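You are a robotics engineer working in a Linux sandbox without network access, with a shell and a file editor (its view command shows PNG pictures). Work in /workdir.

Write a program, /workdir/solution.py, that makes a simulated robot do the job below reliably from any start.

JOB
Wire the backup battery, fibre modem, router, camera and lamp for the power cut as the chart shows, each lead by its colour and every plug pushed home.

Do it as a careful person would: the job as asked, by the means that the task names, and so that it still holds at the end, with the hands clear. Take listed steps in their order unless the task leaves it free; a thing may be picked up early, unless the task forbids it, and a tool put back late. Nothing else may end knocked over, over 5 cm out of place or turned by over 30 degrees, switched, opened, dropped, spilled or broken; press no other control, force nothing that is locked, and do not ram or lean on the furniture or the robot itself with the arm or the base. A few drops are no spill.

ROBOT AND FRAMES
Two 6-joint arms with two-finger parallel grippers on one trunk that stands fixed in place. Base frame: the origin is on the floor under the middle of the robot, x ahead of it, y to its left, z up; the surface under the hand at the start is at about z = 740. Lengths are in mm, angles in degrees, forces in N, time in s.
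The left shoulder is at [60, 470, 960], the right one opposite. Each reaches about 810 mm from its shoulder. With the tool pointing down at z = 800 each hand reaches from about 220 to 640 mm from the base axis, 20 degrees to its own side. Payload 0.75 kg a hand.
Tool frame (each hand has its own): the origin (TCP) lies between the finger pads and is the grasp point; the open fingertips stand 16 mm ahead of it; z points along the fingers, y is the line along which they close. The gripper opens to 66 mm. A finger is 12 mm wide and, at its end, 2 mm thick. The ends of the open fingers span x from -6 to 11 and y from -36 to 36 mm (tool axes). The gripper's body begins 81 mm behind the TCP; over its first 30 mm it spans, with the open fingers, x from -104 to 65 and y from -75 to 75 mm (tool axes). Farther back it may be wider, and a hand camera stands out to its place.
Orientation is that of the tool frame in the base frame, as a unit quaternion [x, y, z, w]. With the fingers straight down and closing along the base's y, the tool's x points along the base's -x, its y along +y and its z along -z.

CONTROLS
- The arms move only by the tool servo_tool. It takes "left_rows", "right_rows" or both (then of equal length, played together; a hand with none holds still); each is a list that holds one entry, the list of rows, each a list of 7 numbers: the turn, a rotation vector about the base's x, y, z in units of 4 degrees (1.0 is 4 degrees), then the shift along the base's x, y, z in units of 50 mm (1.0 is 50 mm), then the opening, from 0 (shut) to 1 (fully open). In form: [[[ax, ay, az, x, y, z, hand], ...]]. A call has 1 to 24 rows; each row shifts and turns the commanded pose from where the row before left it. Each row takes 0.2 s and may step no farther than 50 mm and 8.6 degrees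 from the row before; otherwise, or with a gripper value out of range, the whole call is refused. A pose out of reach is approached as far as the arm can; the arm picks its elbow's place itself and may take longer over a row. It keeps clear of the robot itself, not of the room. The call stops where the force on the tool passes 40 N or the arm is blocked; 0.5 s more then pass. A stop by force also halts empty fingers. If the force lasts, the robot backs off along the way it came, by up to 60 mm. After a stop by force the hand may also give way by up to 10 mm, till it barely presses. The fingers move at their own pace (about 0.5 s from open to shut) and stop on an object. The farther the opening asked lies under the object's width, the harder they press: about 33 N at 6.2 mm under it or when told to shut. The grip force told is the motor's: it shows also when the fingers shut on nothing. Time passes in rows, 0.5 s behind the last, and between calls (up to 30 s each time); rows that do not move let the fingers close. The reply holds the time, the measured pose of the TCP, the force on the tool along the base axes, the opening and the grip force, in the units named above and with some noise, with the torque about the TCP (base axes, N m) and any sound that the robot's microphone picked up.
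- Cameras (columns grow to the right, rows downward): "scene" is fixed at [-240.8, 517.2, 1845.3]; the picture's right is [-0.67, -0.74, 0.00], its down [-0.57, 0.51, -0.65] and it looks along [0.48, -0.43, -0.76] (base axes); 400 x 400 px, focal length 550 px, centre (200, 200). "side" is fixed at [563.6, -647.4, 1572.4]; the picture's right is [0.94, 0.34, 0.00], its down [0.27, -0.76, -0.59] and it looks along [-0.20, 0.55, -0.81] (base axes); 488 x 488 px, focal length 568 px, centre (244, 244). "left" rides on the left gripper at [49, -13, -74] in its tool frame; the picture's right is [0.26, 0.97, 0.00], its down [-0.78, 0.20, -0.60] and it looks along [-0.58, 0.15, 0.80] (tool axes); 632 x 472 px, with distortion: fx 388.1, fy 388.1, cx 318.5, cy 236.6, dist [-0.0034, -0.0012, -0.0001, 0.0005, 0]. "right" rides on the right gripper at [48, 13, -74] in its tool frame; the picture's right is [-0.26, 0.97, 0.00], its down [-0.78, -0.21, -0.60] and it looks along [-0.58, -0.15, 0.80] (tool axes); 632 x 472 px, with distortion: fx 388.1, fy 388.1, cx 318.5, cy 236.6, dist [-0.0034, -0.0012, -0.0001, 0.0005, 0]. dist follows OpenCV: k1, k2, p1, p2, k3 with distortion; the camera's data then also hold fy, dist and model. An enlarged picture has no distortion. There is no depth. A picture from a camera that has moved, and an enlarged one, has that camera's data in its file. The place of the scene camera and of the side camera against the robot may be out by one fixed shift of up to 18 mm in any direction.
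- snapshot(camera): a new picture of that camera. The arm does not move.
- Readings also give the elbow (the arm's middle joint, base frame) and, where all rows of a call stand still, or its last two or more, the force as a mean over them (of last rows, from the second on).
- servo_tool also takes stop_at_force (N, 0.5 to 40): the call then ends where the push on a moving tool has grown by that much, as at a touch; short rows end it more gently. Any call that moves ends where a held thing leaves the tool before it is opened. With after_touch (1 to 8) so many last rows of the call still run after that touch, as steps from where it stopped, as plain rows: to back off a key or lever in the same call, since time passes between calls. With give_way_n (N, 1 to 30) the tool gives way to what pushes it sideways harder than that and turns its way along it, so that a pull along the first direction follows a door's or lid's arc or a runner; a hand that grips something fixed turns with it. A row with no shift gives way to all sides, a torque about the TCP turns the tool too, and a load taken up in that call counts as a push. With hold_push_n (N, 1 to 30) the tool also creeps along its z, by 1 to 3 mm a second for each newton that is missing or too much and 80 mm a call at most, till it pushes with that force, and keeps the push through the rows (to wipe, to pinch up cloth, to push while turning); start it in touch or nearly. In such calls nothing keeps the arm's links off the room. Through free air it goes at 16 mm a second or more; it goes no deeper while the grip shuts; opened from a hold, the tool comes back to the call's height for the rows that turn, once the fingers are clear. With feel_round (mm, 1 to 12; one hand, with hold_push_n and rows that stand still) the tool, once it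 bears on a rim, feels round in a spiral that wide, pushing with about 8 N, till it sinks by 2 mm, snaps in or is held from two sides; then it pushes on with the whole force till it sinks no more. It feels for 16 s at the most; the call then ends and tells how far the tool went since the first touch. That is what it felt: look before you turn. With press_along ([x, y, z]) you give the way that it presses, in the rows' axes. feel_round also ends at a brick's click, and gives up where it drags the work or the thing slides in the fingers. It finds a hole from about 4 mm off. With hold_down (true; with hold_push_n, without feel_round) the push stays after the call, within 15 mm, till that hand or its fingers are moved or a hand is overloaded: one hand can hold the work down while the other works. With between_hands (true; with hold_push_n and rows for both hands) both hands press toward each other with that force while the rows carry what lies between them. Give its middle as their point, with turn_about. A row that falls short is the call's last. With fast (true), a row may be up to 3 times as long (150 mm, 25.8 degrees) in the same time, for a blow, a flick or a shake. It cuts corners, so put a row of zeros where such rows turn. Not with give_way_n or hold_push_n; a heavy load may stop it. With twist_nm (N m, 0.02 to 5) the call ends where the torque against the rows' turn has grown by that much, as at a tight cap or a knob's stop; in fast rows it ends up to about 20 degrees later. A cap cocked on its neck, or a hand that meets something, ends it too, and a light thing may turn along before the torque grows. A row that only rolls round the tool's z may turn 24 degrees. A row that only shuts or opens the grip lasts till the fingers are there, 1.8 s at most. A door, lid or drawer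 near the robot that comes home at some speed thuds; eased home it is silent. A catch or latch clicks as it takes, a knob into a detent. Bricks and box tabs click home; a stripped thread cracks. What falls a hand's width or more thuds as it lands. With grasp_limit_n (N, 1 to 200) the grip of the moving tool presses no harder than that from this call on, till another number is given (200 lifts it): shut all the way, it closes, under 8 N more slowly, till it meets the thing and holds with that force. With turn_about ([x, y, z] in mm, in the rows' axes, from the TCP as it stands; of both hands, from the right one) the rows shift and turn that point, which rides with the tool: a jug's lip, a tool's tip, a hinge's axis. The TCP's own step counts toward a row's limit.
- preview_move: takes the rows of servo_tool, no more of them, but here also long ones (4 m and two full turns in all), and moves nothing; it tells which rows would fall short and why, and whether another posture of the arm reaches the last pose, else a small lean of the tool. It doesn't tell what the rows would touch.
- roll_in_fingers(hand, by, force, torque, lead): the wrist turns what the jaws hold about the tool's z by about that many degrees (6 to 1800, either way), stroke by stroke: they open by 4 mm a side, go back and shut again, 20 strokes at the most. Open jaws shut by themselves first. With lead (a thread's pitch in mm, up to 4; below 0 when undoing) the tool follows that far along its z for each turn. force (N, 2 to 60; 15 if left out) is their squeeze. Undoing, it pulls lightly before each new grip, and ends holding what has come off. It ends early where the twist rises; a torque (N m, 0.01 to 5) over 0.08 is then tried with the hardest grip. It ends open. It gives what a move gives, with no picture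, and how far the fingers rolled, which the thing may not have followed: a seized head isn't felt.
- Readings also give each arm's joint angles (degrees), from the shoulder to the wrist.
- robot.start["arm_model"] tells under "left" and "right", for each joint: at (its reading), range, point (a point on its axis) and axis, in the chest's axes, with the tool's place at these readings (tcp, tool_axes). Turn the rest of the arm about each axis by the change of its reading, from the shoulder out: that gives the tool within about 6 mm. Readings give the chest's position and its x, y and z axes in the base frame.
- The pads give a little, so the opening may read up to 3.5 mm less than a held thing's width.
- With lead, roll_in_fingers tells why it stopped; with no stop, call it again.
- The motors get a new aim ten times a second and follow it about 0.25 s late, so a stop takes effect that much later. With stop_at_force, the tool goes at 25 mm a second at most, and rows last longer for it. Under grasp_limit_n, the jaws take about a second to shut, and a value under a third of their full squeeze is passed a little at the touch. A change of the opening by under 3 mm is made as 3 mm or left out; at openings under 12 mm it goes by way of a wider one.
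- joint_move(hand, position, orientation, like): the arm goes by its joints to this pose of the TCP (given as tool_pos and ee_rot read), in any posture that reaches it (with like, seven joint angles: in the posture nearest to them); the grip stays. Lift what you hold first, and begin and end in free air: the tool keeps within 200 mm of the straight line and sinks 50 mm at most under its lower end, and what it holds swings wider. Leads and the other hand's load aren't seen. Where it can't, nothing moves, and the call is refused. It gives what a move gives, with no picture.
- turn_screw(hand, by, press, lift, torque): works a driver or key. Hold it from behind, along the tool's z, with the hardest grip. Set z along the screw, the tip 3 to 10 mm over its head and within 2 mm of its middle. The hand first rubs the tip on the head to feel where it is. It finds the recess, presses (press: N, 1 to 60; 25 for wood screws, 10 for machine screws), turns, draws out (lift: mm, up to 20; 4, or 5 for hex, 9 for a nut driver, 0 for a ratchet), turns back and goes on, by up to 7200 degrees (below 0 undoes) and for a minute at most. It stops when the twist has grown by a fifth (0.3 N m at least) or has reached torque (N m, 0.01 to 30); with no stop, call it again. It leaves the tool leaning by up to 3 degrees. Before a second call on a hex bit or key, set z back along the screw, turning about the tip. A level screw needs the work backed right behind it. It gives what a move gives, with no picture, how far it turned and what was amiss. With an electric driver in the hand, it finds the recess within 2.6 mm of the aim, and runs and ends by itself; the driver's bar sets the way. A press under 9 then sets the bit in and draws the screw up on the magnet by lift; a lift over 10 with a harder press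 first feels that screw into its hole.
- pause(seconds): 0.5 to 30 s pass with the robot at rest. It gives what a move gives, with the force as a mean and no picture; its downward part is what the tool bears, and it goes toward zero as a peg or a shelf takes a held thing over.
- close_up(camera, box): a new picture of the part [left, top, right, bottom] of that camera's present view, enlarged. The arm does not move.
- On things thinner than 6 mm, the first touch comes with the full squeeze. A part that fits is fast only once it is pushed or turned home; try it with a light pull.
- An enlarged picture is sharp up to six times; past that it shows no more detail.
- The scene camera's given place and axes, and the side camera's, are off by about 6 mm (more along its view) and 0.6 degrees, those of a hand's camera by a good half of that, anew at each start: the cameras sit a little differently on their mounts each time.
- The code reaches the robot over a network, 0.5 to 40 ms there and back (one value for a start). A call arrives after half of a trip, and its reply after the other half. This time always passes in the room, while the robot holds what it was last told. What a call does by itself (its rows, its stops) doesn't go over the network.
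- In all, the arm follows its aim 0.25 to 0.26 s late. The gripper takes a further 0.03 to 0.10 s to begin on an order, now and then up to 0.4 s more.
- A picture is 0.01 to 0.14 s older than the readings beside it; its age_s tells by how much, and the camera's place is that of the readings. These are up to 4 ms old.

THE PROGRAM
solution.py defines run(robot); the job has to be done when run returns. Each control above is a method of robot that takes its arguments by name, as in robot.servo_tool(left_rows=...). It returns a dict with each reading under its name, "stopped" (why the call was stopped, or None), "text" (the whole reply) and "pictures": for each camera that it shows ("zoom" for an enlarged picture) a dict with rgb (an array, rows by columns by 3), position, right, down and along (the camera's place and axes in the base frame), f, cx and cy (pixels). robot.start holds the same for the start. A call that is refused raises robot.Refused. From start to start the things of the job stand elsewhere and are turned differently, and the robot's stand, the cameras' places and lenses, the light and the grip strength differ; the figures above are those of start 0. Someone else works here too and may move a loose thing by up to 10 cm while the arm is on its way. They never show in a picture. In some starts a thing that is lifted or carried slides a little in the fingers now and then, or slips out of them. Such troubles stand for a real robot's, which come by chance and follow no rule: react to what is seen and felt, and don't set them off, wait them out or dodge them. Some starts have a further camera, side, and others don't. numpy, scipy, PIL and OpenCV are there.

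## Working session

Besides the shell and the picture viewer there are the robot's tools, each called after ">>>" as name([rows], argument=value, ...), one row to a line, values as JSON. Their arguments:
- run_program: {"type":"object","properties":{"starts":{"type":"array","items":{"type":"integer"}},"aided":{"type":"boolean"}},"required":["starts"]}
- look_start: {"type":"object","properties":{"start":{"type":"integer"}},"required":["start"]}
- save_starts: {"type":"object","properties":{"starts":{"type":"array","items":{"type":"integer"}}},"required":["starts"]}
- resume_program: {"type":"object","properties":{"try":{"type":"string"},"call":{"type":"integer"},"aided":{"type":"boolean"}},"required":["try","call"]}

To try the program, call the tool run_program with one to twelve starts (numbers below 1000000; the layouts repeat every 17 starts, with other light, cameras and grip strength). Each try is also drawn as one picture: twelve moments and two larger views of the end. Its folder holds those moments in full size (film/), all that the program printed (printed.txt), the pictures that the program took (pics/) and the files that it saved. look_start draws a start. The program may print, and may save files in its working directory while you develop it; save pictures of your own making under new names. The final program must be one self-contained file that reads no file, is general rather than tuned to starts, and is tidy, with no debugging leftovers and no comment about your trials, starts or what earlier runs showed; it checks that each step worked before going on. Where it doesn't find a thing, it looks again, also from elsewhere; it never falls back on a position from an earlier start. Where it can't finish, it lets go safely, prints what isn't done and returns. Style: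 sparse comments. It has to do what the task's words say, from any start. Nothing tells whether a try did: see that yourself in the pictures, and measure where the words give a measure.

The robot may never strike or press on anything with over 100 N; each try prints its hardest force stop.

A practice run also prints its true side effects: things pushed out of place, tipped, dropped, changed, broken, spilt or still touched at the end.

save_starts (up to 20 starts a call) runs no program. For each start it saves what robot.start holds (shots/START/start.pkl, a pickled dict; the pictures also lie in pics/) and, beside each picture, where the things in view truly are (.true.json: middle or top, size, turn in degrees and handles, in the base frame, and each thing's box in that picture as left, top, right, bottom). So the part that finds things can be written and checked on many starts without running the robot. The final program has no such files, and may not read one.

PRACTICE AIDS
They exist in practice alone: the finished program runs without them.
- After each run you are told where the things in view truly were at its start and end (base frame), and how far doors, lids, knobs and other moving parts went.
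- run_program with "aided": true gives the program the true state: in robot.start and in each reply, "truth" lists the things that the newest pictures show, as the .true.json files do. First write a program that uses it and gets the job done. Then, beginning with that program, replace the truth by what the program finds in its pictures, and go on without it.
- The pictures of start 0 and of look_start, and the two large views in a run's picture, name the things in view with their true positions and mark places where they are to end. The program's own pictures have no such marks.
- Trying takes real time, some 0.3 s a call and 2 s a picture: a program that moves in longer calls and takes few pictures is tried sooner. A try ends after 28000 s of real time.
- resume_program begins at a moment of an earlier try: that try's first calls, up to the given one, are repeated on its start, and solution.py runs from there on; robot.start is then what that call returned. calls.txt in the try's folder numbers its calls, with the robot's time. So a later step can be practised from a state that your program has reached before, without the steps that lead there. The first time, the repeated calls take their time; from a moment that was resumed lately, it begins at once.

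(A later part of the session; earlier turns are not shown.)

```bash
cd /workdir && cat src/c_board.py src/d_space.py src/e_table.py
```

```text
LABEL_WIDTHS = {'LAN': 32.5, 'WAN': 37, '9V': 19, '12V': 28.5, '5V': 19, 'USB A': 36.5, 'USB B': 36.5}


def face_grid(face, left, right, top, bottom, scale):
    """Points on an upright plane, as the pixels of a picture seen from the front."""
    y, z = np.meshgrid(np.arange(left, right - 1e-6, -1 / scale), np.arange(top, bottom - 1e-6, -1 / scale))
    return face(np.stack([0 * y, y, z], -1))


def draw_socket(socket, scale, half_width, top, bottom):
    """What a socket and its label look like from the front."""
    device, kind, fine = DEVICES[socket.device], KINDS[socket.kind], 4
    grid = face_grid(Pose(np.zeros(3), np.eye(3)), half_width + 1, -half_width - 1, top + 1, bottom - 1, scale * fine)
    y, z = grid[..., 1], grid[..., 2]
    width, height = kind.mouth
    edge = np.hypot(y, z) - width / 2 if kind.round else np.maximum(abs(y) - width / 2, abs(z) - height / 2)
    image = np.select([edge < 0, edge < .8], [0, .9], device.shade)
    text = np.zeros((120, 500), np.uint8)
    cv2.putText(text, socket.label, (20, 100), cv2.FONT_HERSHEY_SIMPLEX, 3, 1, 12)
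    left, upper, columns, rows = cv2.boundingRect(text)
    column = left + columns * (.5 - y / LABEL_WIDTHS[socket.label])
    row = upper + rows * (.5 - (z - 17.5) / (8.8 if 'USB' in socket.label else 11.5))
    image[cv2.remap(text, column.astype(np.float32), row.astype(np.float32), cv2.INTER_NEAREST) > 0] = device.ink
    border = int(scale * fine)
    return cv2.GaussianBlur(image.astype(np.float32), (0, 0), fine * .4)[border:-border:fine, border:-border:fine]


def best_match(image, template):
    """The best correlation and its (column, row) to a fraction of a pixel."""
    scores = cv2.matchTemplate(image, template, cv2.TM_CCOEFF_NORMED)
    _, best, _, (column, row) = cv2.minMaxLoc(scores)
    if not (0 < column < scores.shape[1] - 1 and 0 < row < scores.shape[0] - 1):
        return 0., np.zeros(2)
    lines = scores[row, column - 1:column + 2], scores[row - 1:row + 2, column]
    return best, np.array([column, row]) + [(a - c) / (2 * min(a + c - 2 * b, -1e-9)) for a, b, c in lines]


def match_socket(view, socket, face, margin, likeness=.8):
    """Where a socket that is expected at the origin of face appears on that plane, or None."""
    width, height = KINDS[socket.kind].mouth
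    blur = [.7 / max(view.scale(face.p, face.R[:, k]), .01) for k in (1, 2)]
    if max(blur) > 1.6:
        return None
    with_label, mouth_alone = (20, 26, -8), (round(width / 2) + 3, round(height / 2) + 3, -round(height / 2) - 3)
    for box, reach, needed in [(with_label, margin, .62)] * (margin > 3) + [(mouth_alone, min(margin, 3), likeness)]:
        half, top, bottom = box
        template = cv2.GaussianBlur(draw_socket(socket, 4, *box), (0, 0), 4 * blur[0], sigmaY=4 * blur[1])
        image = view.sample(view.grey, face_grid(face, half + reach, -half - reach, top + reach, bottom - reach, 4))
        score, place = best_match(image, template)
        if score < needed:
            return None
        face = face.shifted(face.R @ [0, *(reach - place / 4)])
    return face.p


def search_devices(view):
    """Tries distances and slants for the router's and the battery's faces. Returns score, name and pose."""
    templates = {name: cv2.GaussianBlur(np.hstack([draw_socket(socket, 1, 23, 26, -8)[:, :-1] for socket in SOCKETS
                                                   if socket.device == name]), (0, 0), .8) for name in ('ROUTER', 'BACKUP')}
    best, eye = (0, None, None), view.camera.p
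    grain = np.random.default_rng(0).normal(0, 2, (121, 601)).astype(np.float32)
    for distance, yaw, roll in itertools.product(130 * 1.06 ** np.arange(20), (-9, -4.5, 0, 4.5, 9), (-8, -4, 0, 4, 8)):
        face = Pose([eye[0] + distance, eye[1], NOMINAL_TABLE + SOCKET_HEIGHT], heading(yaw, 0, roll))
        image = view.sample(view.grey, face_grid(face, 300, -300, 70, -50, 1)) + grain
        for name, template in templates.items():
            score, (column, row) = best_match(image, template)
            if score > best[0]:
                best = score, name, Pose(face([0, 300 - column - template.shape[1] / 2, 70 - row - 26]), face.R)
    return best


class Board:
    """The board's pose, found together with the errors of the arms from many sightings of its sockets."""

    def __init__(self, arms):
        self.arms, self.sightings, self.filled = arms, [], set()
        self.pose, self.state = None, np.zeros(5 + len(DEVICES))

    def set_state(self, state):
        """x, y, z, yaw and roll of the board, then each device's shift along it."""
        self.state = state
        self.pose = Pose(state[:3], heading(state[3], 0, state[4]))

    def mouth(self, socket):
        y = place_of(socket) + self.state[5 + list(DEVICES).index(socket.device)]
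        return Pose(self.pose([0, y, SOCKET_HEIGHT]), self.pose.R)

    def find(self, view):
        """Searches a picture for the router or the backup battery, with no knowledge of where they are."""
        score, name, face = search_devices(view)
        print('find', view.arm.side, name, score, face and face.p, face and face.yaw)  #D
        if score < .5:
            return False
        places = {socket: match_socket(view, socket, face.shifted(face.R[:, 1] * socket.y), 6, .68)
                  for socket in SOCKETS if socket.device == name}
        found = [(view, socket, view.pixels(place)) for socket, place in places.items() if place is not None]
        if len(found) < 3:
            return False
        if self.pose is None:
            self.set_state(np.r_[face([0, -DEVICES[name].y, -SOCKET_HEIGHT]), face.yaw, np.zeros(1 + len(DEVICES))])
        self.sightings += found
        self.adjust()
        return True

    def observe(self, view, margin, sockets=SOCKETS):
        """Adds the sockets that a picture shows near where they are expected. Returns their number."""
        known = {socket for seen, socket, _ in self.sightings if seen is view}
        count = len(known)
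        for socket in sockets:
            mouth = self.mouth(socket)
            inside = view.sample(np.ones_like(view.grey), mouth.p[None, None])[0, 0] > .9
            place = match_socket(view, socket, mouth, margin) if inside and socket not in known else None
            if place is not None:
                self.sightings.append((view, socket, view.pixels(place)))
                count += 1
        return count

    def adjust(self):
        views = list({id(view): view for view, _, _ in self.sightings}.values())
        groups = [[(SOCKETS.index(socket), pixel) for seen, socket, pixel in self.sightings if seen is view] for view in views]
        groups = [(np.array([index for index, _ in group]), np.array([pixel for _, pixel in group])) for group in groups]
        count = len(ARM_ERRORS)
        spread = np.r_[ARM_ERRORS, ARM_ERRORS, [1e4, 1e4, 3, 1e4, .15], [1.] * len(DEVICES)]
        usual = np.zeros(len(spread))
        usual[2 * count + 2] = NOMINAL_TABLE

        def apply(x):
            for k, arm in enumerate(self.arms):
                arm.set_errors(x[count * k:count * (k + 1)])
            self.set_state(x[2 * count:])
            for view in views:
                view.update()

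        def misses(x):
            apply(x)
            mouths = np.array([self.mouth(socket).p for socket in SOCKETS])
            errors = np.vstack([(view.pixels(mouths[index]) - pixels) * view.arm.lens.focal / view.lens.focal / .5
                                for view, (index, pixels) in zip(views, groups)])
            softened = errors / (1 + (errors ** 2).sum(1, keepdims=True) / 9) ** .25
            return np.r_[softened.ravel(), (x - usual) / spread]

        fit = least_squares(misses, np.concatenate([arm.errors for arm in self.arms] + [self.state]), method='lm', xtol=1e-4, ftol=1e-3)
        apply(fit.x)
        self.fit = fit  #D


def device_boxes():
    boxes = [(0, device.depth, device.y - device.width / 2, device.y + device.width / 2, 0, device.height)
             for device in DEVICES.values()]
    router, camera, lamp = (DEVICES[name].y for name in ('ROUTER', 'CAMERA', 'LAMP'))
    return boxes + [(0, 115, -383, 383, 0, 26), (80, 100, router - 75, router + 75, 0, 130),
                    (16, 74, camera - 21, camera + 21, 0, 124), (17, 65, lamp - 23, lamp + 23, 145, 177),
                    (45, 65, lamp - 6, lamp + 6, 0, 160)]


# the devices, the chart behind them and the neighbouring work place, as x, y and z ranges in the board frame
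FIXED_BOXES = device_boxes() + [(120, 400, -300, 400, 0, 330), (-300, 400, -900, -490, 0, 260)]
ROBOT_BODY = (-400, 168, -700, 700, 0, 905)


def corners(box):
    return np.array(list(itertools.product(box[0:2], box[2:4], box[4:6])), float)


def wire_frame(vertices):
    """Points along the edges and across the faces of a body with eight corners."""
    steps = np.array([s for s in itertools.product(*[np.linspace(0, 1, 6)] * 3) if 0 in s or 1 in s])
    weights = np.array([np.prod(np.where(corner, steps, 1 - steps), 1) for corner in itertools.product((0, 1), repeat=3)])
    return weights.T @ np.asarray(vertices, float)


HAND_BODY = np.vstack([
    wire_frame(corners((-24, 24, -77, 77, -96, -69))), wire_frame(corners((38, 64, -25, 25, -93, -68))),
    wire_frame(corners((-38, 24, -26, 26, -225, -96))),
    wire_frame([(x, y, z) for (x, z) in ((-106, -98), (-116, -119), (-45, -117), (-70, -138)) for y in (-26, 26)])])
FINGER = np.vstack([wire_frame([(x, y, z) for z, xs, ys in pair for x in xs for y in ys]) for pair in (
    ((16, (-4, 6), (0, 2.5)), (-42, (-31, 33), (3, 24))), ((-42, (-31, 33), (3, 24)), (-69, (-22, 22), (4, 26))))])


def hand_points(opening):
    finger = FINGER + [0, opening / 2, 0]
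    return np.vstack([HAND_BODY, finger, finger * [1, -1, 1]])


def distance_to_boxes(points, boxes):
    boxes = np.asarray(boxes, float)
    roughly = np.maximum(boxes[:, 0::2] - points.max(0), points.min(0) - boxes[:, 1::2]).max(1)
    if roughly.min() > 40:
        return 40
    boxes = boxes[roughly <= 40]
    gaps = np.maximum(boxes[:, 0::2] - points[:, None], points[:, None] - boxes[:, 1::2])
    return min(40, (np.linalg.norm(np.maximum(gaps, 0), axis=2) + np.minimum(gaps.max(2), 0)).min())


def clearance(board, tool, opening, load=np.zeros((0, 3))):
    """How far a hand keeps from the devices, the plugs in them and the robot's own body."""
    boxes, points = list(FIXED_BOXES), tool(np.vstack([hand_points(opening), load]))
    for socket in board.filled:
        y = place_of(socket)
        boxes.append((-38, 0, y - 9, y + 9, SOCKET_HEIGHT - 7, SOCKET_HEIGHT + 6))
    return min(distance_to_boxes(board.pose.local(points), boxes), distance_to_boxes(points, [ROBOT_BODY]))


COLOURS = list(LEAD_LENGTHS)
UNSEEN, SHADED, BARE = -3, -2, -1
ROUNDING = 1.5
WOOD_TINT = np.float32([1, .58, .32])
HELD_SPREAD = np.array([1.2, .4, .7, 2, 3, 1.5])
ZONE = (-290, -3, -500, 470)


def disc(radius):
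    return cv2.getStructuringElement(cv2.MORPH_ELLIPSE, (2 * radius + 1,) * 2)


def zone_grid(height):
    x, y = np.meshgrid(np.arange(ZONE[0], ZONE[1]), np.arange(ZONE[2], ZONE[3]), indexing='ij')
    return np.stack([x, y, np.full(x.shape, height)], -1).astype(float)


def colourfulness(rgb, colour, wood):
    """Above zero where a pixel is more like a lead of that colour than like wood of that brightness."""
    red, green, blue = np.moveaxis(np.log(rgb + 8.), -1, 0)
    light = red - np.log(wood + 8.)
    if colour == 'black':
        return np.minimum(-light - .6, np.minimum(.5 + red - green, .5 + red - blue))
    if colour == 'white':
        return np.minimum(np.minimum(blue - red + .5, light - .1), np.minimum(.2 + red - green, .25 + red - blue))
    if colour == 'yellow':
        return np.minimum(np.minimum(green - blue - .65, .29 - abs(red - green)), light + .1)
    if colour == 'red':
        return np.minimum(red - green - 1, light + .4)
    return np.minimum(blue - red - .35, blue - green) if colour == 'blue' else np.minimum(green - red - .2, green - blue)


def label_table(view, board, most_slant=1.5):
    """A picture as a map of the table at 1 mm a cell: the index of a lead's colour, BARE or UNSEEN."""
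    grid = board.pose(zone_grid(5))
    rgb = view.sample(view.rgb, grid).astype(np.float32)
    free = 1 - view.finger_mask(1.5)
    for socket in board.filled:
        around = board.mouth(socket)(corners((-34, 0, -11, 11, -8, 8)))
        if view.camera.local(around)[:, 2].min() > 20:
            cv2.fillConvexPoly(free, cv2.convexHull(view.pixels(around).round().astype(np.int32)), 0)
    free[:2] = free[-2:] = free[:, :2] = free[:, -2:] = 0
    ray = grid - view.camera.p
    seen = (view.sample(free, grid) > 0) & (np.linalg.norm(ray, axis=-1) < most_slant * -ray[..., 2])
    red = rgb[..., 0] + 8
    wooden, wood = (seen & like_wood(rgb)).astype(np.float32), np.full(red.shape, view.wood + 8, np.float32)
    for size in (30, 9):
        wooden *= red > .6 * wood
        wood = (cv2.GaussianBlur(red * wooden, (0, 0), size) + wood * .02) / (cv2.GaussianBlur(wooden, (0, 0), size) + .02)
    scores = np.array([colourfulness(rgb, colour, wood - 8) for colour in COLOURS])
    labels = np.where(seen, np.where(scores.max(0) > 0, scores.argmax(0), BARE), UNSEEN).astype(np.int8)
    contrast, black = np.linalg.norm(rgb - wood[..., None] * WOOD_TINT, axis=-1), labels == COLOURS.index('black')
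    for index in range(len(COLOURS)):
        own = labels == index
        labels[own & (contrast < .5 * cv2.dilate(contrast * own, disc(2)))] = BARE
    labels[black & (cv2.dilate(((labels >= 0) & ~black).astype(np.uint8), disc(4)) > 0)] = SHADED
    return labels


def plug_template(kind, yaw, radius):
    """Weights for a plug seen from above, about the middle of its body: positive on it, negative around it."""
    length, width, _ = KINDS[kind].body
    x, y = np.mgrid[-radius:radius + 1, -radius:radius + 1]
    along, across = np.moveaxis(np.stack([x, y], -1) @ heading(yaw)[:2, :2], -1, 0)
    behind = -along - length / 2
    body = (abs(along) < length / 2) & (abs(across) < width / 2 + .5)
    tail = (behind >= 0) & (behind < 16) & (abs(across) < np.where(behind < 10, 3, 2))
    around = (abs(across) < width / 2 + 7) & (along < length / 2 + 14) & (behind < 12) & ~body & ~tail
    around &= (along < 0) | (abs(across) > KINDS[kind].tip[1] / 2 + 1) | (along > length / 2 + KINDS[kind].tip[0] + 1)
    ahead = (along > length / 2 + 2) & (along < length / 2 + 16) & (abs(across) < 3)
    flanks = body & (abs(across) > 3)
    return (.75 * flanks / flanks.sum() + .25 * tail / tail.sum() - around / around.sum() - .1 * ahead / ahead.sum()).astype(np.float32)


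Plug = namedtuple('Plug', 'score colour kind pose')


def find_plugs(labels, colour, board, radius=30):
    """The plugs of one colour on a map, best first, as poses of their body's front face."""
    own = labels == COLOURS.index(colour)
    doubtful = (labels == UNSEEN) | (labels >= 0) | ((labels == SHADED) & (colour == 'black'))
    evidence = np.pad(np.where(own, 1, .3 * doubtful).astype(np.float32), radius + 8, constant_values=.3)
    thick = cv2.morphologyEx(own.astype(np.uint8), cv2.MORPH_OPEN, disc(3))
    fullness = cv2.blur(thick.astype(np.float32), (13, 13))
    kinds, found = {socket.kind for socket in SOCKETS if socket.colour == colour}, []
    templates = {(kind, yaw): plug_template(kind, yaw, radius) for kind in kinds for yaw in range(-180, 180, 6)}
    for _ in range(12):
        row, column = np.unravel_index(fullness.argmax(), fullness.shape)
        if fullness[row, column] < .4:
            break
        cv2.circle(fullness, (int(column), int(row)), 14, 0, -1)
        patch = evidence[row:row + 2 * radius + 17, column:column + 2 * radius + 17]
        matches = {key: cv2.minMaxLoc(cv2.matchTemplate(patch, template, cv2.TM_CCORR)) for key, template in templates.items()}
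        (kind, yaw), (_, score, _, (right, down)) = max(matches.items(), key=lambda match: match[1][1])
        length, _, height = KINDS[kind].body
        middle = Pose([row + down - 8 + ZONE[0], column + right - 8 + ZONE[2], height / 2], heading(yaw))
        found.append(Plug(score, colour, kind, board.pose @ middle.shifted(middle.R[:, 0] * length / 2)))
    found.sort(key=lambda plug: -plug.score)
    return [plug for k, plug in enumerate(found) if plug.score > .5 and all(apart(plug, other) for other in found[:k])]


def apart(one, other):
    offset = other.pose.local(one.pose([-11, 0, 0])) + [11, 0, 0]
    return abs(offset[0]) > 19 or abs(offset[1]) > 10


def plug_parts(kind):
    """The vertices of a plug's body and of its boot; x points along the plug from the body's front face."""
    (length, width, height), rounding = KINDS[kind].body, ROUNDING
    angles = np.linspace(0, 2 * np.pi, 32, endpoint=False) + .01
    ring = np.c_[0 * angles, np.cos(angles), np.sin(angles)]
    core = ring * (width / 2 - rounding) if KINDS[kind].round else np.sign(ring) * [0, width / 2 - rounding, height / 2 - rounding]
    body = [core + rounding * np.cos(slope) * ring + [end + way * rounding * (np.sin(slope) - 1), 0, 0]
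            for end, way in ((0, 1), (-length, -1)) for slope in np.radians([0, 30, 60, 90])]
    return np.vstack(body), np.vstack([ring * 3.5 - [length, 0, 0], ring * 2.5 - [length + 10, 0, 0]])


def outline(view, pose, kind):
    """Points on a plug's visible outline, in its own frame, and the outward directions there in the picture."""
    parts = plug_parts(kind)
    pixels = [view.pixels(pose(part)).astype(np.float32) for part in parts]
    scale, points, normals = view.lens.focal[0] / view.camera.local(pose.p)[2], [], []
    for k, part in enumerate(parts):
        order = cv2.convexHull(pixels[k], returnPoints=False)[:, 0]
        order = np.r_[order, order[0]]
        steps = np.diff(pixels[k][order], axis=0)
        way = np.r_[0, np.cumsum(np.linalg.norm(steps, axis=1))]
        stops = np.arange(0, way[-1], .7 * scale)
        places = np.transpose([np.interp(stops, way, coordinate) for coordinate in part[order].T])
        tangents = steps[np.searchsorted(way, stops, 'right') - 1]
        other = cv2.convexHull(pixels[1 - k])
        free = np.array([cv2.pointPolygonTest(other, tuple(pixel), True) < -.8 * scale for pixel in view.pixels(pose(places))])
        free &= places[:, 0] > -KINDS[kind].body[0] - 9
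        points.append(places[free])
        normals.append(tangents[free, ::-1] * [1, -1])
    normals = np.vstack(normals)
    return np.vstack(points), normals / np.linalg.norm(normals, axis=1, keepdims=True), scale


def find_edges(view, pose, colour, kind, reach):
    """Looks across a plug's outline, up to reach mm, for the place where its colour ends."""
    points, normals, scale = outline(view, pose, kind)
    pixels, step = view.pixels(pose(points)), max(.08, .4 / scale)
    side = int(max(.5, 2 / scale) / step)
    offsets = np.arange(-int(reach / step) - side, int(reach / step) + side + 1) * step
    lines = (pixels[:, None] + normals[:, None] * offsets[:, None] * scale).astype(np.float32)
    hidden = cv2.remap(view.finger_mask(.3, (1, -1) if colour == 'black' else (1,)), lines, None, cv2.INTER_NEAREST, borderValue=1)
    profiles = cv2.remap(cv2.GaussianBlur(view.rgb.astype(np.float32), (0, 0), max(.7, .12 * scale)), lines, None, cv2.INTER_LINEAR)
    likeness = np.tanh(colourfulness(profiles, colour, view.wood) / .25)
    slope = np.linalg.norm(np.gradient(np.sqrt(profiles + 8), axis=1), axis=2)
    drop = likeness[:, :-2 * side] - likeness[:, 2 * side:]
    drop[likeness[:, :-2 * side] < -.3] = 0
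    merit = np.clip(drop, 0, .8) * slope[:, side:-side] * (1 - .5 * (offsets[side:-side] / reach) ** 2)
    rows, best = np.arange(len(points)), merit.argmax(1) + side
    visible = hidden[:, len(offsets) // 2] == 0
    found = visible & (drop[rows, best - side] > .35) & (hidden[rows, best] == 0)
    before, peak, after = (slope[rows, best + k] for k in (-1, 0, 1))
    shift = offsets[best] + step * np.clip((before - after) / (2 * np.minimum(before + after - 2 * peak, -1e-6)), -1, 1)
    return points[found], normals[found] / scale, (pixels + normals * shift[:, None] * scale)[found], visible.sum()


def fit_plug(views, plug, spread, reaches=(4, 2.5, 1.5, .8), first_change=np.zeros(6)):
    """Fits a plug's outline in the pictures. Spread tells how well it is known beforehand (mm and degrees about its
    middle); the new score is the share of its outline that is seen in place."""
    middle, change = Pose([-KINDS[plug.kind].body[0] / 2, 0, 0], np.eye(3)), np.zeros(6)

    def moved(change):
        return plug.pose @ middle.varied(first_change + change) @ middle.inverse()

    def gaps(change):
        pose = moved(change)
        return [((view.pixels(pose(points)) - places) * normals).sum(1) for view, (points, normals, places, _) in zip(views, edges)]

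    def misses(change):
        errors = np.concatenate(gaps(change)) / (.2 * reach)
        return np.r_[.5 * errors / np.sqrt(1 + errors ** 2), change / spread]

    for reach in reaches:
        edges = [find_edges(view, moved(change), plug.colour, plug.kind, reach) for view in views]
        change = least_squares(misses, change, x_scale=spread, xtol=1e-3, ftol=1e-4).x
    score = min((abs(gap) < .45).sum() / max(edge[3], 20) for gap, edge in zip(gaps(change), edges))
    show_fit(views, plug._replace(score=score, pose=moved(change)), first_change + change, edges)  #D
    return plug._replace(score=score, pose=moved(change))


def fit_held(view, plug):
    """Fits a plug between the fingers, where it may sit askew or have slid."""
    changes = [(shift, 0, 0, 0, pitch, 0) for shift, pitch in ((0, 0), (3, 0), (-3, 0), (0, 10), (0, -10))]
    changes[1:1] = [(0, 0, 0, roll, 0, 0) for roll in (6, -6, 12, -12, 18, -18) if not KINDS[plug.kind].round]
    best = plug._replace(score=-1)
    for change in changes:
        if best.score < .9:
            other = fit_plug([view], plug if change[3] else best, HELD_SPREAD, (3, 2, 1.2, .8), np.array(change))
            best = other if other.score > best.score + .06 else best
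    return best
```

```bash
cd /workdir && cat src/f_plan.py
```

```text
# back: from the plug's front to the fingertips; rise: their height over its underside; flip: 180 to face the cable
Hold = namedtuple('Hold', 'back pitch roll rise flip play')
Plan = namedtuple('Plan', 'cost arm plug hold socket spot')
FINGERTIP = np.array([3.5, 0, 16])
FIRM_HOLDS = [Hold(back, pitch, roll, .7, 0, play) for back in (12, 9, 16) for pitch in (25, 20, 30, 15, 35, 40, 45)
              for roll in (0, -10, 10, -20, 20) for play in (6, 3)]
LOOSE_HOLDS = [Hold(back, pitch, roll, rise, flip, play) for back, rise in ((12, .7), (5, .7), (18, .7), (12, 4.3), (30, .3), (42, 0))
               for pitch in (10, -10, 30) for roll in (0, -15, 15, -30, 30) for flip in (0, 180) for play in (6, 3)]


def held_width(kind, hold):
    length, width, _ = KINDS[kind].body
    return width if hold.back < length + 3 else 6 if hold.back < length + 14 else 4


def opening_for(kind, hold):
    return held_width(kind, hold) + 2 * hold.play


def grasp_pose(plug, hold):
    """The tool's pose for a hold on a plug that lies on the table."""
    forward, height = plug.pose.R[:, 0], KINDS[plug.kind].body[2]
    slope = np.degrees(np.arcsin(forward[2])) * (hold.back < 25) * (-1 if hold.flip else 1)
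    axes = hand_axes(plug.pose.yaw + hold.flip, hold.pitch + slope, hold.roll)
    above = hold.rise + 5 * abs(axes[2, 0]) + opening_for(plug.kind, hold) / 2 * abs(axes[2, 1])
    return Pose(plug.pose([-hold.back, 0, 0]) + UP * (above - height / 2) - axes @ FINGERTIP, axes)


def nominal_in_hand(kind, hold):
    """A plug's pose in the tool's frame once the fingers have squared it."""
    plug = Plug(1, None, kind, Pose(np.zeros(3), np.eye(3)))
    return grasp_pose(plug, hold._replace(roll=0)).inverse()


def gate_pose(arm, mouth, in_hand):
    """The tool's pose before a socket from which the camera sees its mouth, and the held plug against the bare board."""
    behind, _, above = in_hand.local(arm.mount.p)
    rise = np.clip(75 * (above - 5) / -behind - 26, -5, 20)
    return (mouth @ in_hand.inverse()).shifted(mouth.R @ [-75, -17 * arm.sign, rise])


def backed_off(tool, distance):
    return tool.shifted(-tool.R[:, 2] * distance)


class Planner:
    """Chooses the next plug, the arm and the hold, and where to lay a plug that cannot go straight to its socket."""

    def __init__(self, board, labels, setbacks):
        self.board, self.labels, self.setbacks, self.known = board, labels, setbacks, {}

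    def cells(self, points):
        index = (self.board.pose.local(points)[..., :2] - ZONE[0::2]).round().astype(int)
        inside = ((index >= 0) & (index < self.labels.shape)).all(-1)
        index = np.clip(index, 0, np.array(self.labels.shape) - 1)
        return np.where(inside, self.labels[index[..., 0], index[..., 1]], UNSEEN)

    def patch(self, pose, along, across):
        x, y = np.meshgrid(np.arange(*along), np.r_[np.arange(*across), -np.arange(*across)], indexing='ij')
        return self.cells(pose(np.stack([x, y, 0 * x], -1)))

    def clutter(self, plug, hold):
        """The area of other cables that the fingers would land on or pinch."""
        half, own = held_width(plug.kind, hold) / 2, COLOURS.index(plug.colour)
        along = -hold.back - 6, -hold.back + 7
        middle, beside = self.patch(plug.pose, along, (.5, half + 3)), self.patch(plug.pose, along, (half + 3, half + hold.play + 3.5))
        on_top = self.patch(plug.pose, along, (.5, half - 1))
        area = ((middle >= 0) & (middle != own)).sum() + (beside >= 0).sum()
        if hold.rise > 4:
            area = .15 * area + 2 * ((on_top >= 0) & (on_top != own)).sum()
        return area + (300 if (on_top == own).mean() < .25 else 0)

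    def strain(self, arm, tools, opening, needed=3.):
        """A cost for poses near the arm's limits or near an obstacle; infinite if there is no room."""
        slack = min(arm.slack(tool) for tool in tools)
        room = min(clearance(self.board, tool, opening) for tool in tools) if slack > 0 else 0
        return np.inf if slack <= 0 or room < needed else max(0, 12 - slack) + max(0, 7 - room)

    def plugging_strain(self, arm, socket, hold):
        key = arm.side, socket, hold.back, hold.pitch
            mouth, in_hand = self.board.mouth(socket), nominal_in_hand(socket.kind, hold)
            home = mouth @ in_hand.inverse()
            ways = [home, home.shifted(mouth.R[:, 0] * -30), gate_pose(arm, mouth, in_hand)]
            self.known[key] = self.strain(arm, ways, KINDS[socket.kind].body[1] + 6, 1.5)

    def picking_strain(self, arm, plug, hold):
        tool = grasp_pose(plug, hold)
        return self.strain(arm, [tool, backed_off(tool, 30), backed_off(tool, 30).shifted(UP * 30)], opening_for(plug.kind, hold))

    def penalty(self, socket, arm, hold):
        """A cost for doing again what has failed before."""
        return sum(10 * ((failed.arm, failed.hold.back) == (arm, hold.back)) + 6 * (failed.hold.pitch == hold.pitch)
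                   for failed in self.setbacks if failed.socket == socket)

    def ranked(self, plug, socket, arms, holds, awkwardness):
        """Arms and holds with what they cost before the reach is checked, cheapest first."""
        clutter, options = {}, []
        for arm, hold in itertools.product(arms, holds):
            key = hold.back, hold.rise, hold.play
            if key not in clutter:
                clutter[key] = self.clutter(plug, hold)
            options.append((awkwardness(hold) + clutter[key] / 2 + self.penalty(socket, arm, hold), arm, hold))
        return sorted(options, key=lambda option: option[0])

    def direct(self, plug, socket, arms, limit=45.):
        """A plan to take a plug straight to its socket."""
        def awkwardness(hold):
            return abs(hold.back - 12) + abs(hold.pitch - 25) / 3 + abs(hold.roll) * (1.2 if 'usb' in plug.kind else .5) + 6 - hold.play

        best = Plan(limit, None, plug, None, socket, None)
        for cost, arm, hold in self.ranked(plug, socket, arms, FIRM_HOLDS, awkwardness):
            cost += self.plugging_strain(arm, socket, hold) if cost < best.cost else 0
            cost += self.picking_strain(arm, plug, hold) if cost < best.cost else 0
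            if cost < best.cost:
                best = best._replace(cost=cost, arm=arm, hold=hold)
        return best if best.arm else None

    def spots(self, plug, socket):
        """Free places from which a plug can go straight to its socket, with a cost for each, cheapest first."""
        own, start, mouth = COLOURS.index(plug.colour), self.board.pose.inverse() @ plug.pose, self.board.mouth(socket)
        anchors = [self.board.mouth(other)([-35, 0, 0]) for other in self.board.filled if other.colour == plug.colour]
        places = []
        for x, y, yaw in itertools.product(range(-190, -60, 15), range(-400, 360, 20), range(-90, 91, 30)):
            spot = self.board.pose @ Pose([x, y, KINDS[plug.kind].body[2] / 2], heading(yaw))
            moved = np.hypot(x - start.p[0], y - start.p[1])
            if 25 < moved < 420 and all(np.linalg.norm(spot([-35, 0, 0]) - anchor) < LEAD_LENGTHS[plug.colour] - 50 for anchor in anchors):
                cells = self.patch(spot, (-40, 20, 2), (1, 22, 2))
                turned = abs((yaw - start.yaw + 180) % 360 - 180)
                places.append((((cells >= 0) & (cells != own)).sum() / 3 + (cells == UNSEEN).mean() * 20 + moved / 25 + turned / 15
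                               + np.linalg.norm(spot.p - mouth.p) / 50, spot))
        return sorted(places, key=lambda place: place[0])

    def convenient(self, plug, socket):
        """Whether some arm can pick a plug and plug it in with room to spare, even if it lands a little turned."""
        holds = [hold for hold in FIRM_HOLDS if hold.back == 12 and hold.roll == 0 and hold.play == 6]
        landings = [plug._replace(pose=plug.pose.varied(np.r_[0, 0, 0, 0, 0, yaw])) for yaw in (0, -15, 15)]
        return any(self.plugging_strain(arm, socket, hold) < 12 and all(self.picking_strain(arm, landed, hold) < 8 for landed in landings)
                   for arm in self.board.arms for hold in holds)

    def relay(self, plug, socket, arms):
        """A plan to take a plug by any hold and lay it where it is easy to take."""
        def awkwardness(hold):
            return abs(hold.back - 12) / 3 + abs(hold.pitch - 10) / 8 + abs(hold.roll) / 4 + hold.rise * 2 + hold.flip / 30 + 6 - hold.play

        options = []
        for cost, arm, hold in self.ranked(plug, socket, arms, LOOSE_HOLDS, awkwardness):
            if sum(option[1] is arm for option in options) < 5:
                cost += self.picking_strain(arm, plug, hold)
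                options += [(cost, arm, hold)] if cost < np.inf else []
        best = Plan(np.inf, None, plug, None, socket, None)
        options.sort(key=lambda option: option[0])
        for spot_cost, spot in self.spots(plug, socket) if options else []:
            if spot_cost + options[0][0] > best.cost:
                break
            laid = plug._replace(pose=spot)
            for cost, arm, hold in options:
                cost += spot_cost + (self.picking_strain(arm, laid, hold) if cost + spot_cost < best.cost else 0)
                if cost < best.cost:
                    if not self.convenient(laid, socket):
                        break
                    best = best._replace(cost=cost, arm=arm, hold=hold, spot=spot)
        return best if best.arm else None

    def aside(self, plan):
        """A plan to lay down a held plug that did not get into its socket."""
        return plan._replace(spot=next((spot for _, spot in self.spots(plan.plug, plan.socket)
                                        if self.picking_strain(plan.arm, plan.plug._replace(pose=spot), plan.hold) < 8), plan.plug.pose))

    def regrip(self, plug, socket):
        """A plan to take hold of a plug that stands out of its socket."""
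        options = [Plan(self.plugging_strain(arm, socket, hold) + abs(hold.pitch - 25) / 3 + self.penalty(socket, arm, hold),
                        arm, plug, hold, socket, None)
                   for arm in self.board.arms for hold in FIRM_HOLDS if (hold.back, hold.roll, hold.play) == (12, 0, 6)]
        return min(options, key=lambda plan: plan.cost)

    def pairs(self):
        """The plugs on the table with the sockets that they are meant for."""
        pairs = []
        for colour in COLOURS:
            sockets = [socket for socket in SOCKETS if socket.colour == colour and socket not in self.board.filled]
            plugs = find_plugs(self.labels, colour, self.board)[:len(sockets)] if sockets else []
            if len({socket.kind for socket in sockets}) == 2:
                plugs.sort(key=lambda plug: -(self.patch(plug.pose, (-22, 0), (.5, 10)) == COLOURS.index(colour)).sum())
                sockets = sockets if len(plugs) == 2 else [socket for socket in sockets for plug in plugs if plug.kind == socket.kind]
            elif len(plugs) == len(sockets):
                plugs.sort(key=lambda plug: -plug.pose.p[1])
            else:
                sockets = sockets[::1 if plugs and plugs[0].pose.yaw > 0 else -1]
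            pairs += [(plug._replace(kind=socket.kind), socket) for plug, socket in zip(plugs, sockets)]
        return pairs

    def landing(self, plan):
        """A free place, in the board frame, for the far plug of a lead that hangs from the hand, and its cost."""
        mate, own = mate_of(plan.socket), COLOURS.index(plan.plug.colour)
        way, places = np.sign(place_of(mate) - place_of(plan.socket)), []
        for x, beyond in itertools.product(range(-220, -79, 10), range(-200, 141, 20)):
            spot = Pose([x, place_of(mate) + way * beyond, 5], heading(90 * way))
            laid = self.board.pose @ spot
            if laid.p[1] * plan.arm.sign > -70 and laid.p[0] > 265 and -420 < spot.p[1] < 350:
                near, wide = self.patch(laid, (-24, 25, 2), (1, 18, 2)), self.patch(laid, (-48, 49, 2), (1, 34, 2))
                crowding = sum(((cells >= 0) & (cells != own)).mean() for cells in (near, wide))
                places.append((100 * crowding + abs(x + 160) / 25 + abs(beyond - 50) / 12, spot))
        return min(places, key=lambda place: place[0], default=(50, Pose([-150, place_of(mate), 5], heading(90 * way))))

    def next_plan(self):
        """Finishes a lead before the next, and takes those near the board before loops hang over them."""
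        pairs, options = self.pairs(), []
        for plug, socket in pairs:
            plan = self.direct(plug, socket, self.board.arms)
            depth = np.mean([self.board.pose.local(other.pose.p)[0] for other, _ in pairs if other.colour == plug.colour])
            rank = 3 * sum(failed.socket == socket for failed in self.setbacks) ** 2 + 100 * max(0, .6 - plug.score)
            if mate_of(socket) not in self.board.filled:
                rank += 50 - depth / 2 + (plan.cost + self.landing(plan)[0] if plan else 80) / 2
            options.append((rank, plug, socket, plan))
            print(f'   option {socket.device} {socket.label} {plug.colour} {plug.score:.2f}', self.board.pose.local(plug.pose.p)[:2], round(plug.pose.yaw), round(rank), plan and (round(plan.cost), plan.arm.side, tuple(plan.hold)))  #D
        for _, plug, socket, plan in sorted(options, key=lambda option: option[0]):
            plan = plan or self.relay(plug, socket, self.board.arms)
            if plan:
                return plan
        return None
```

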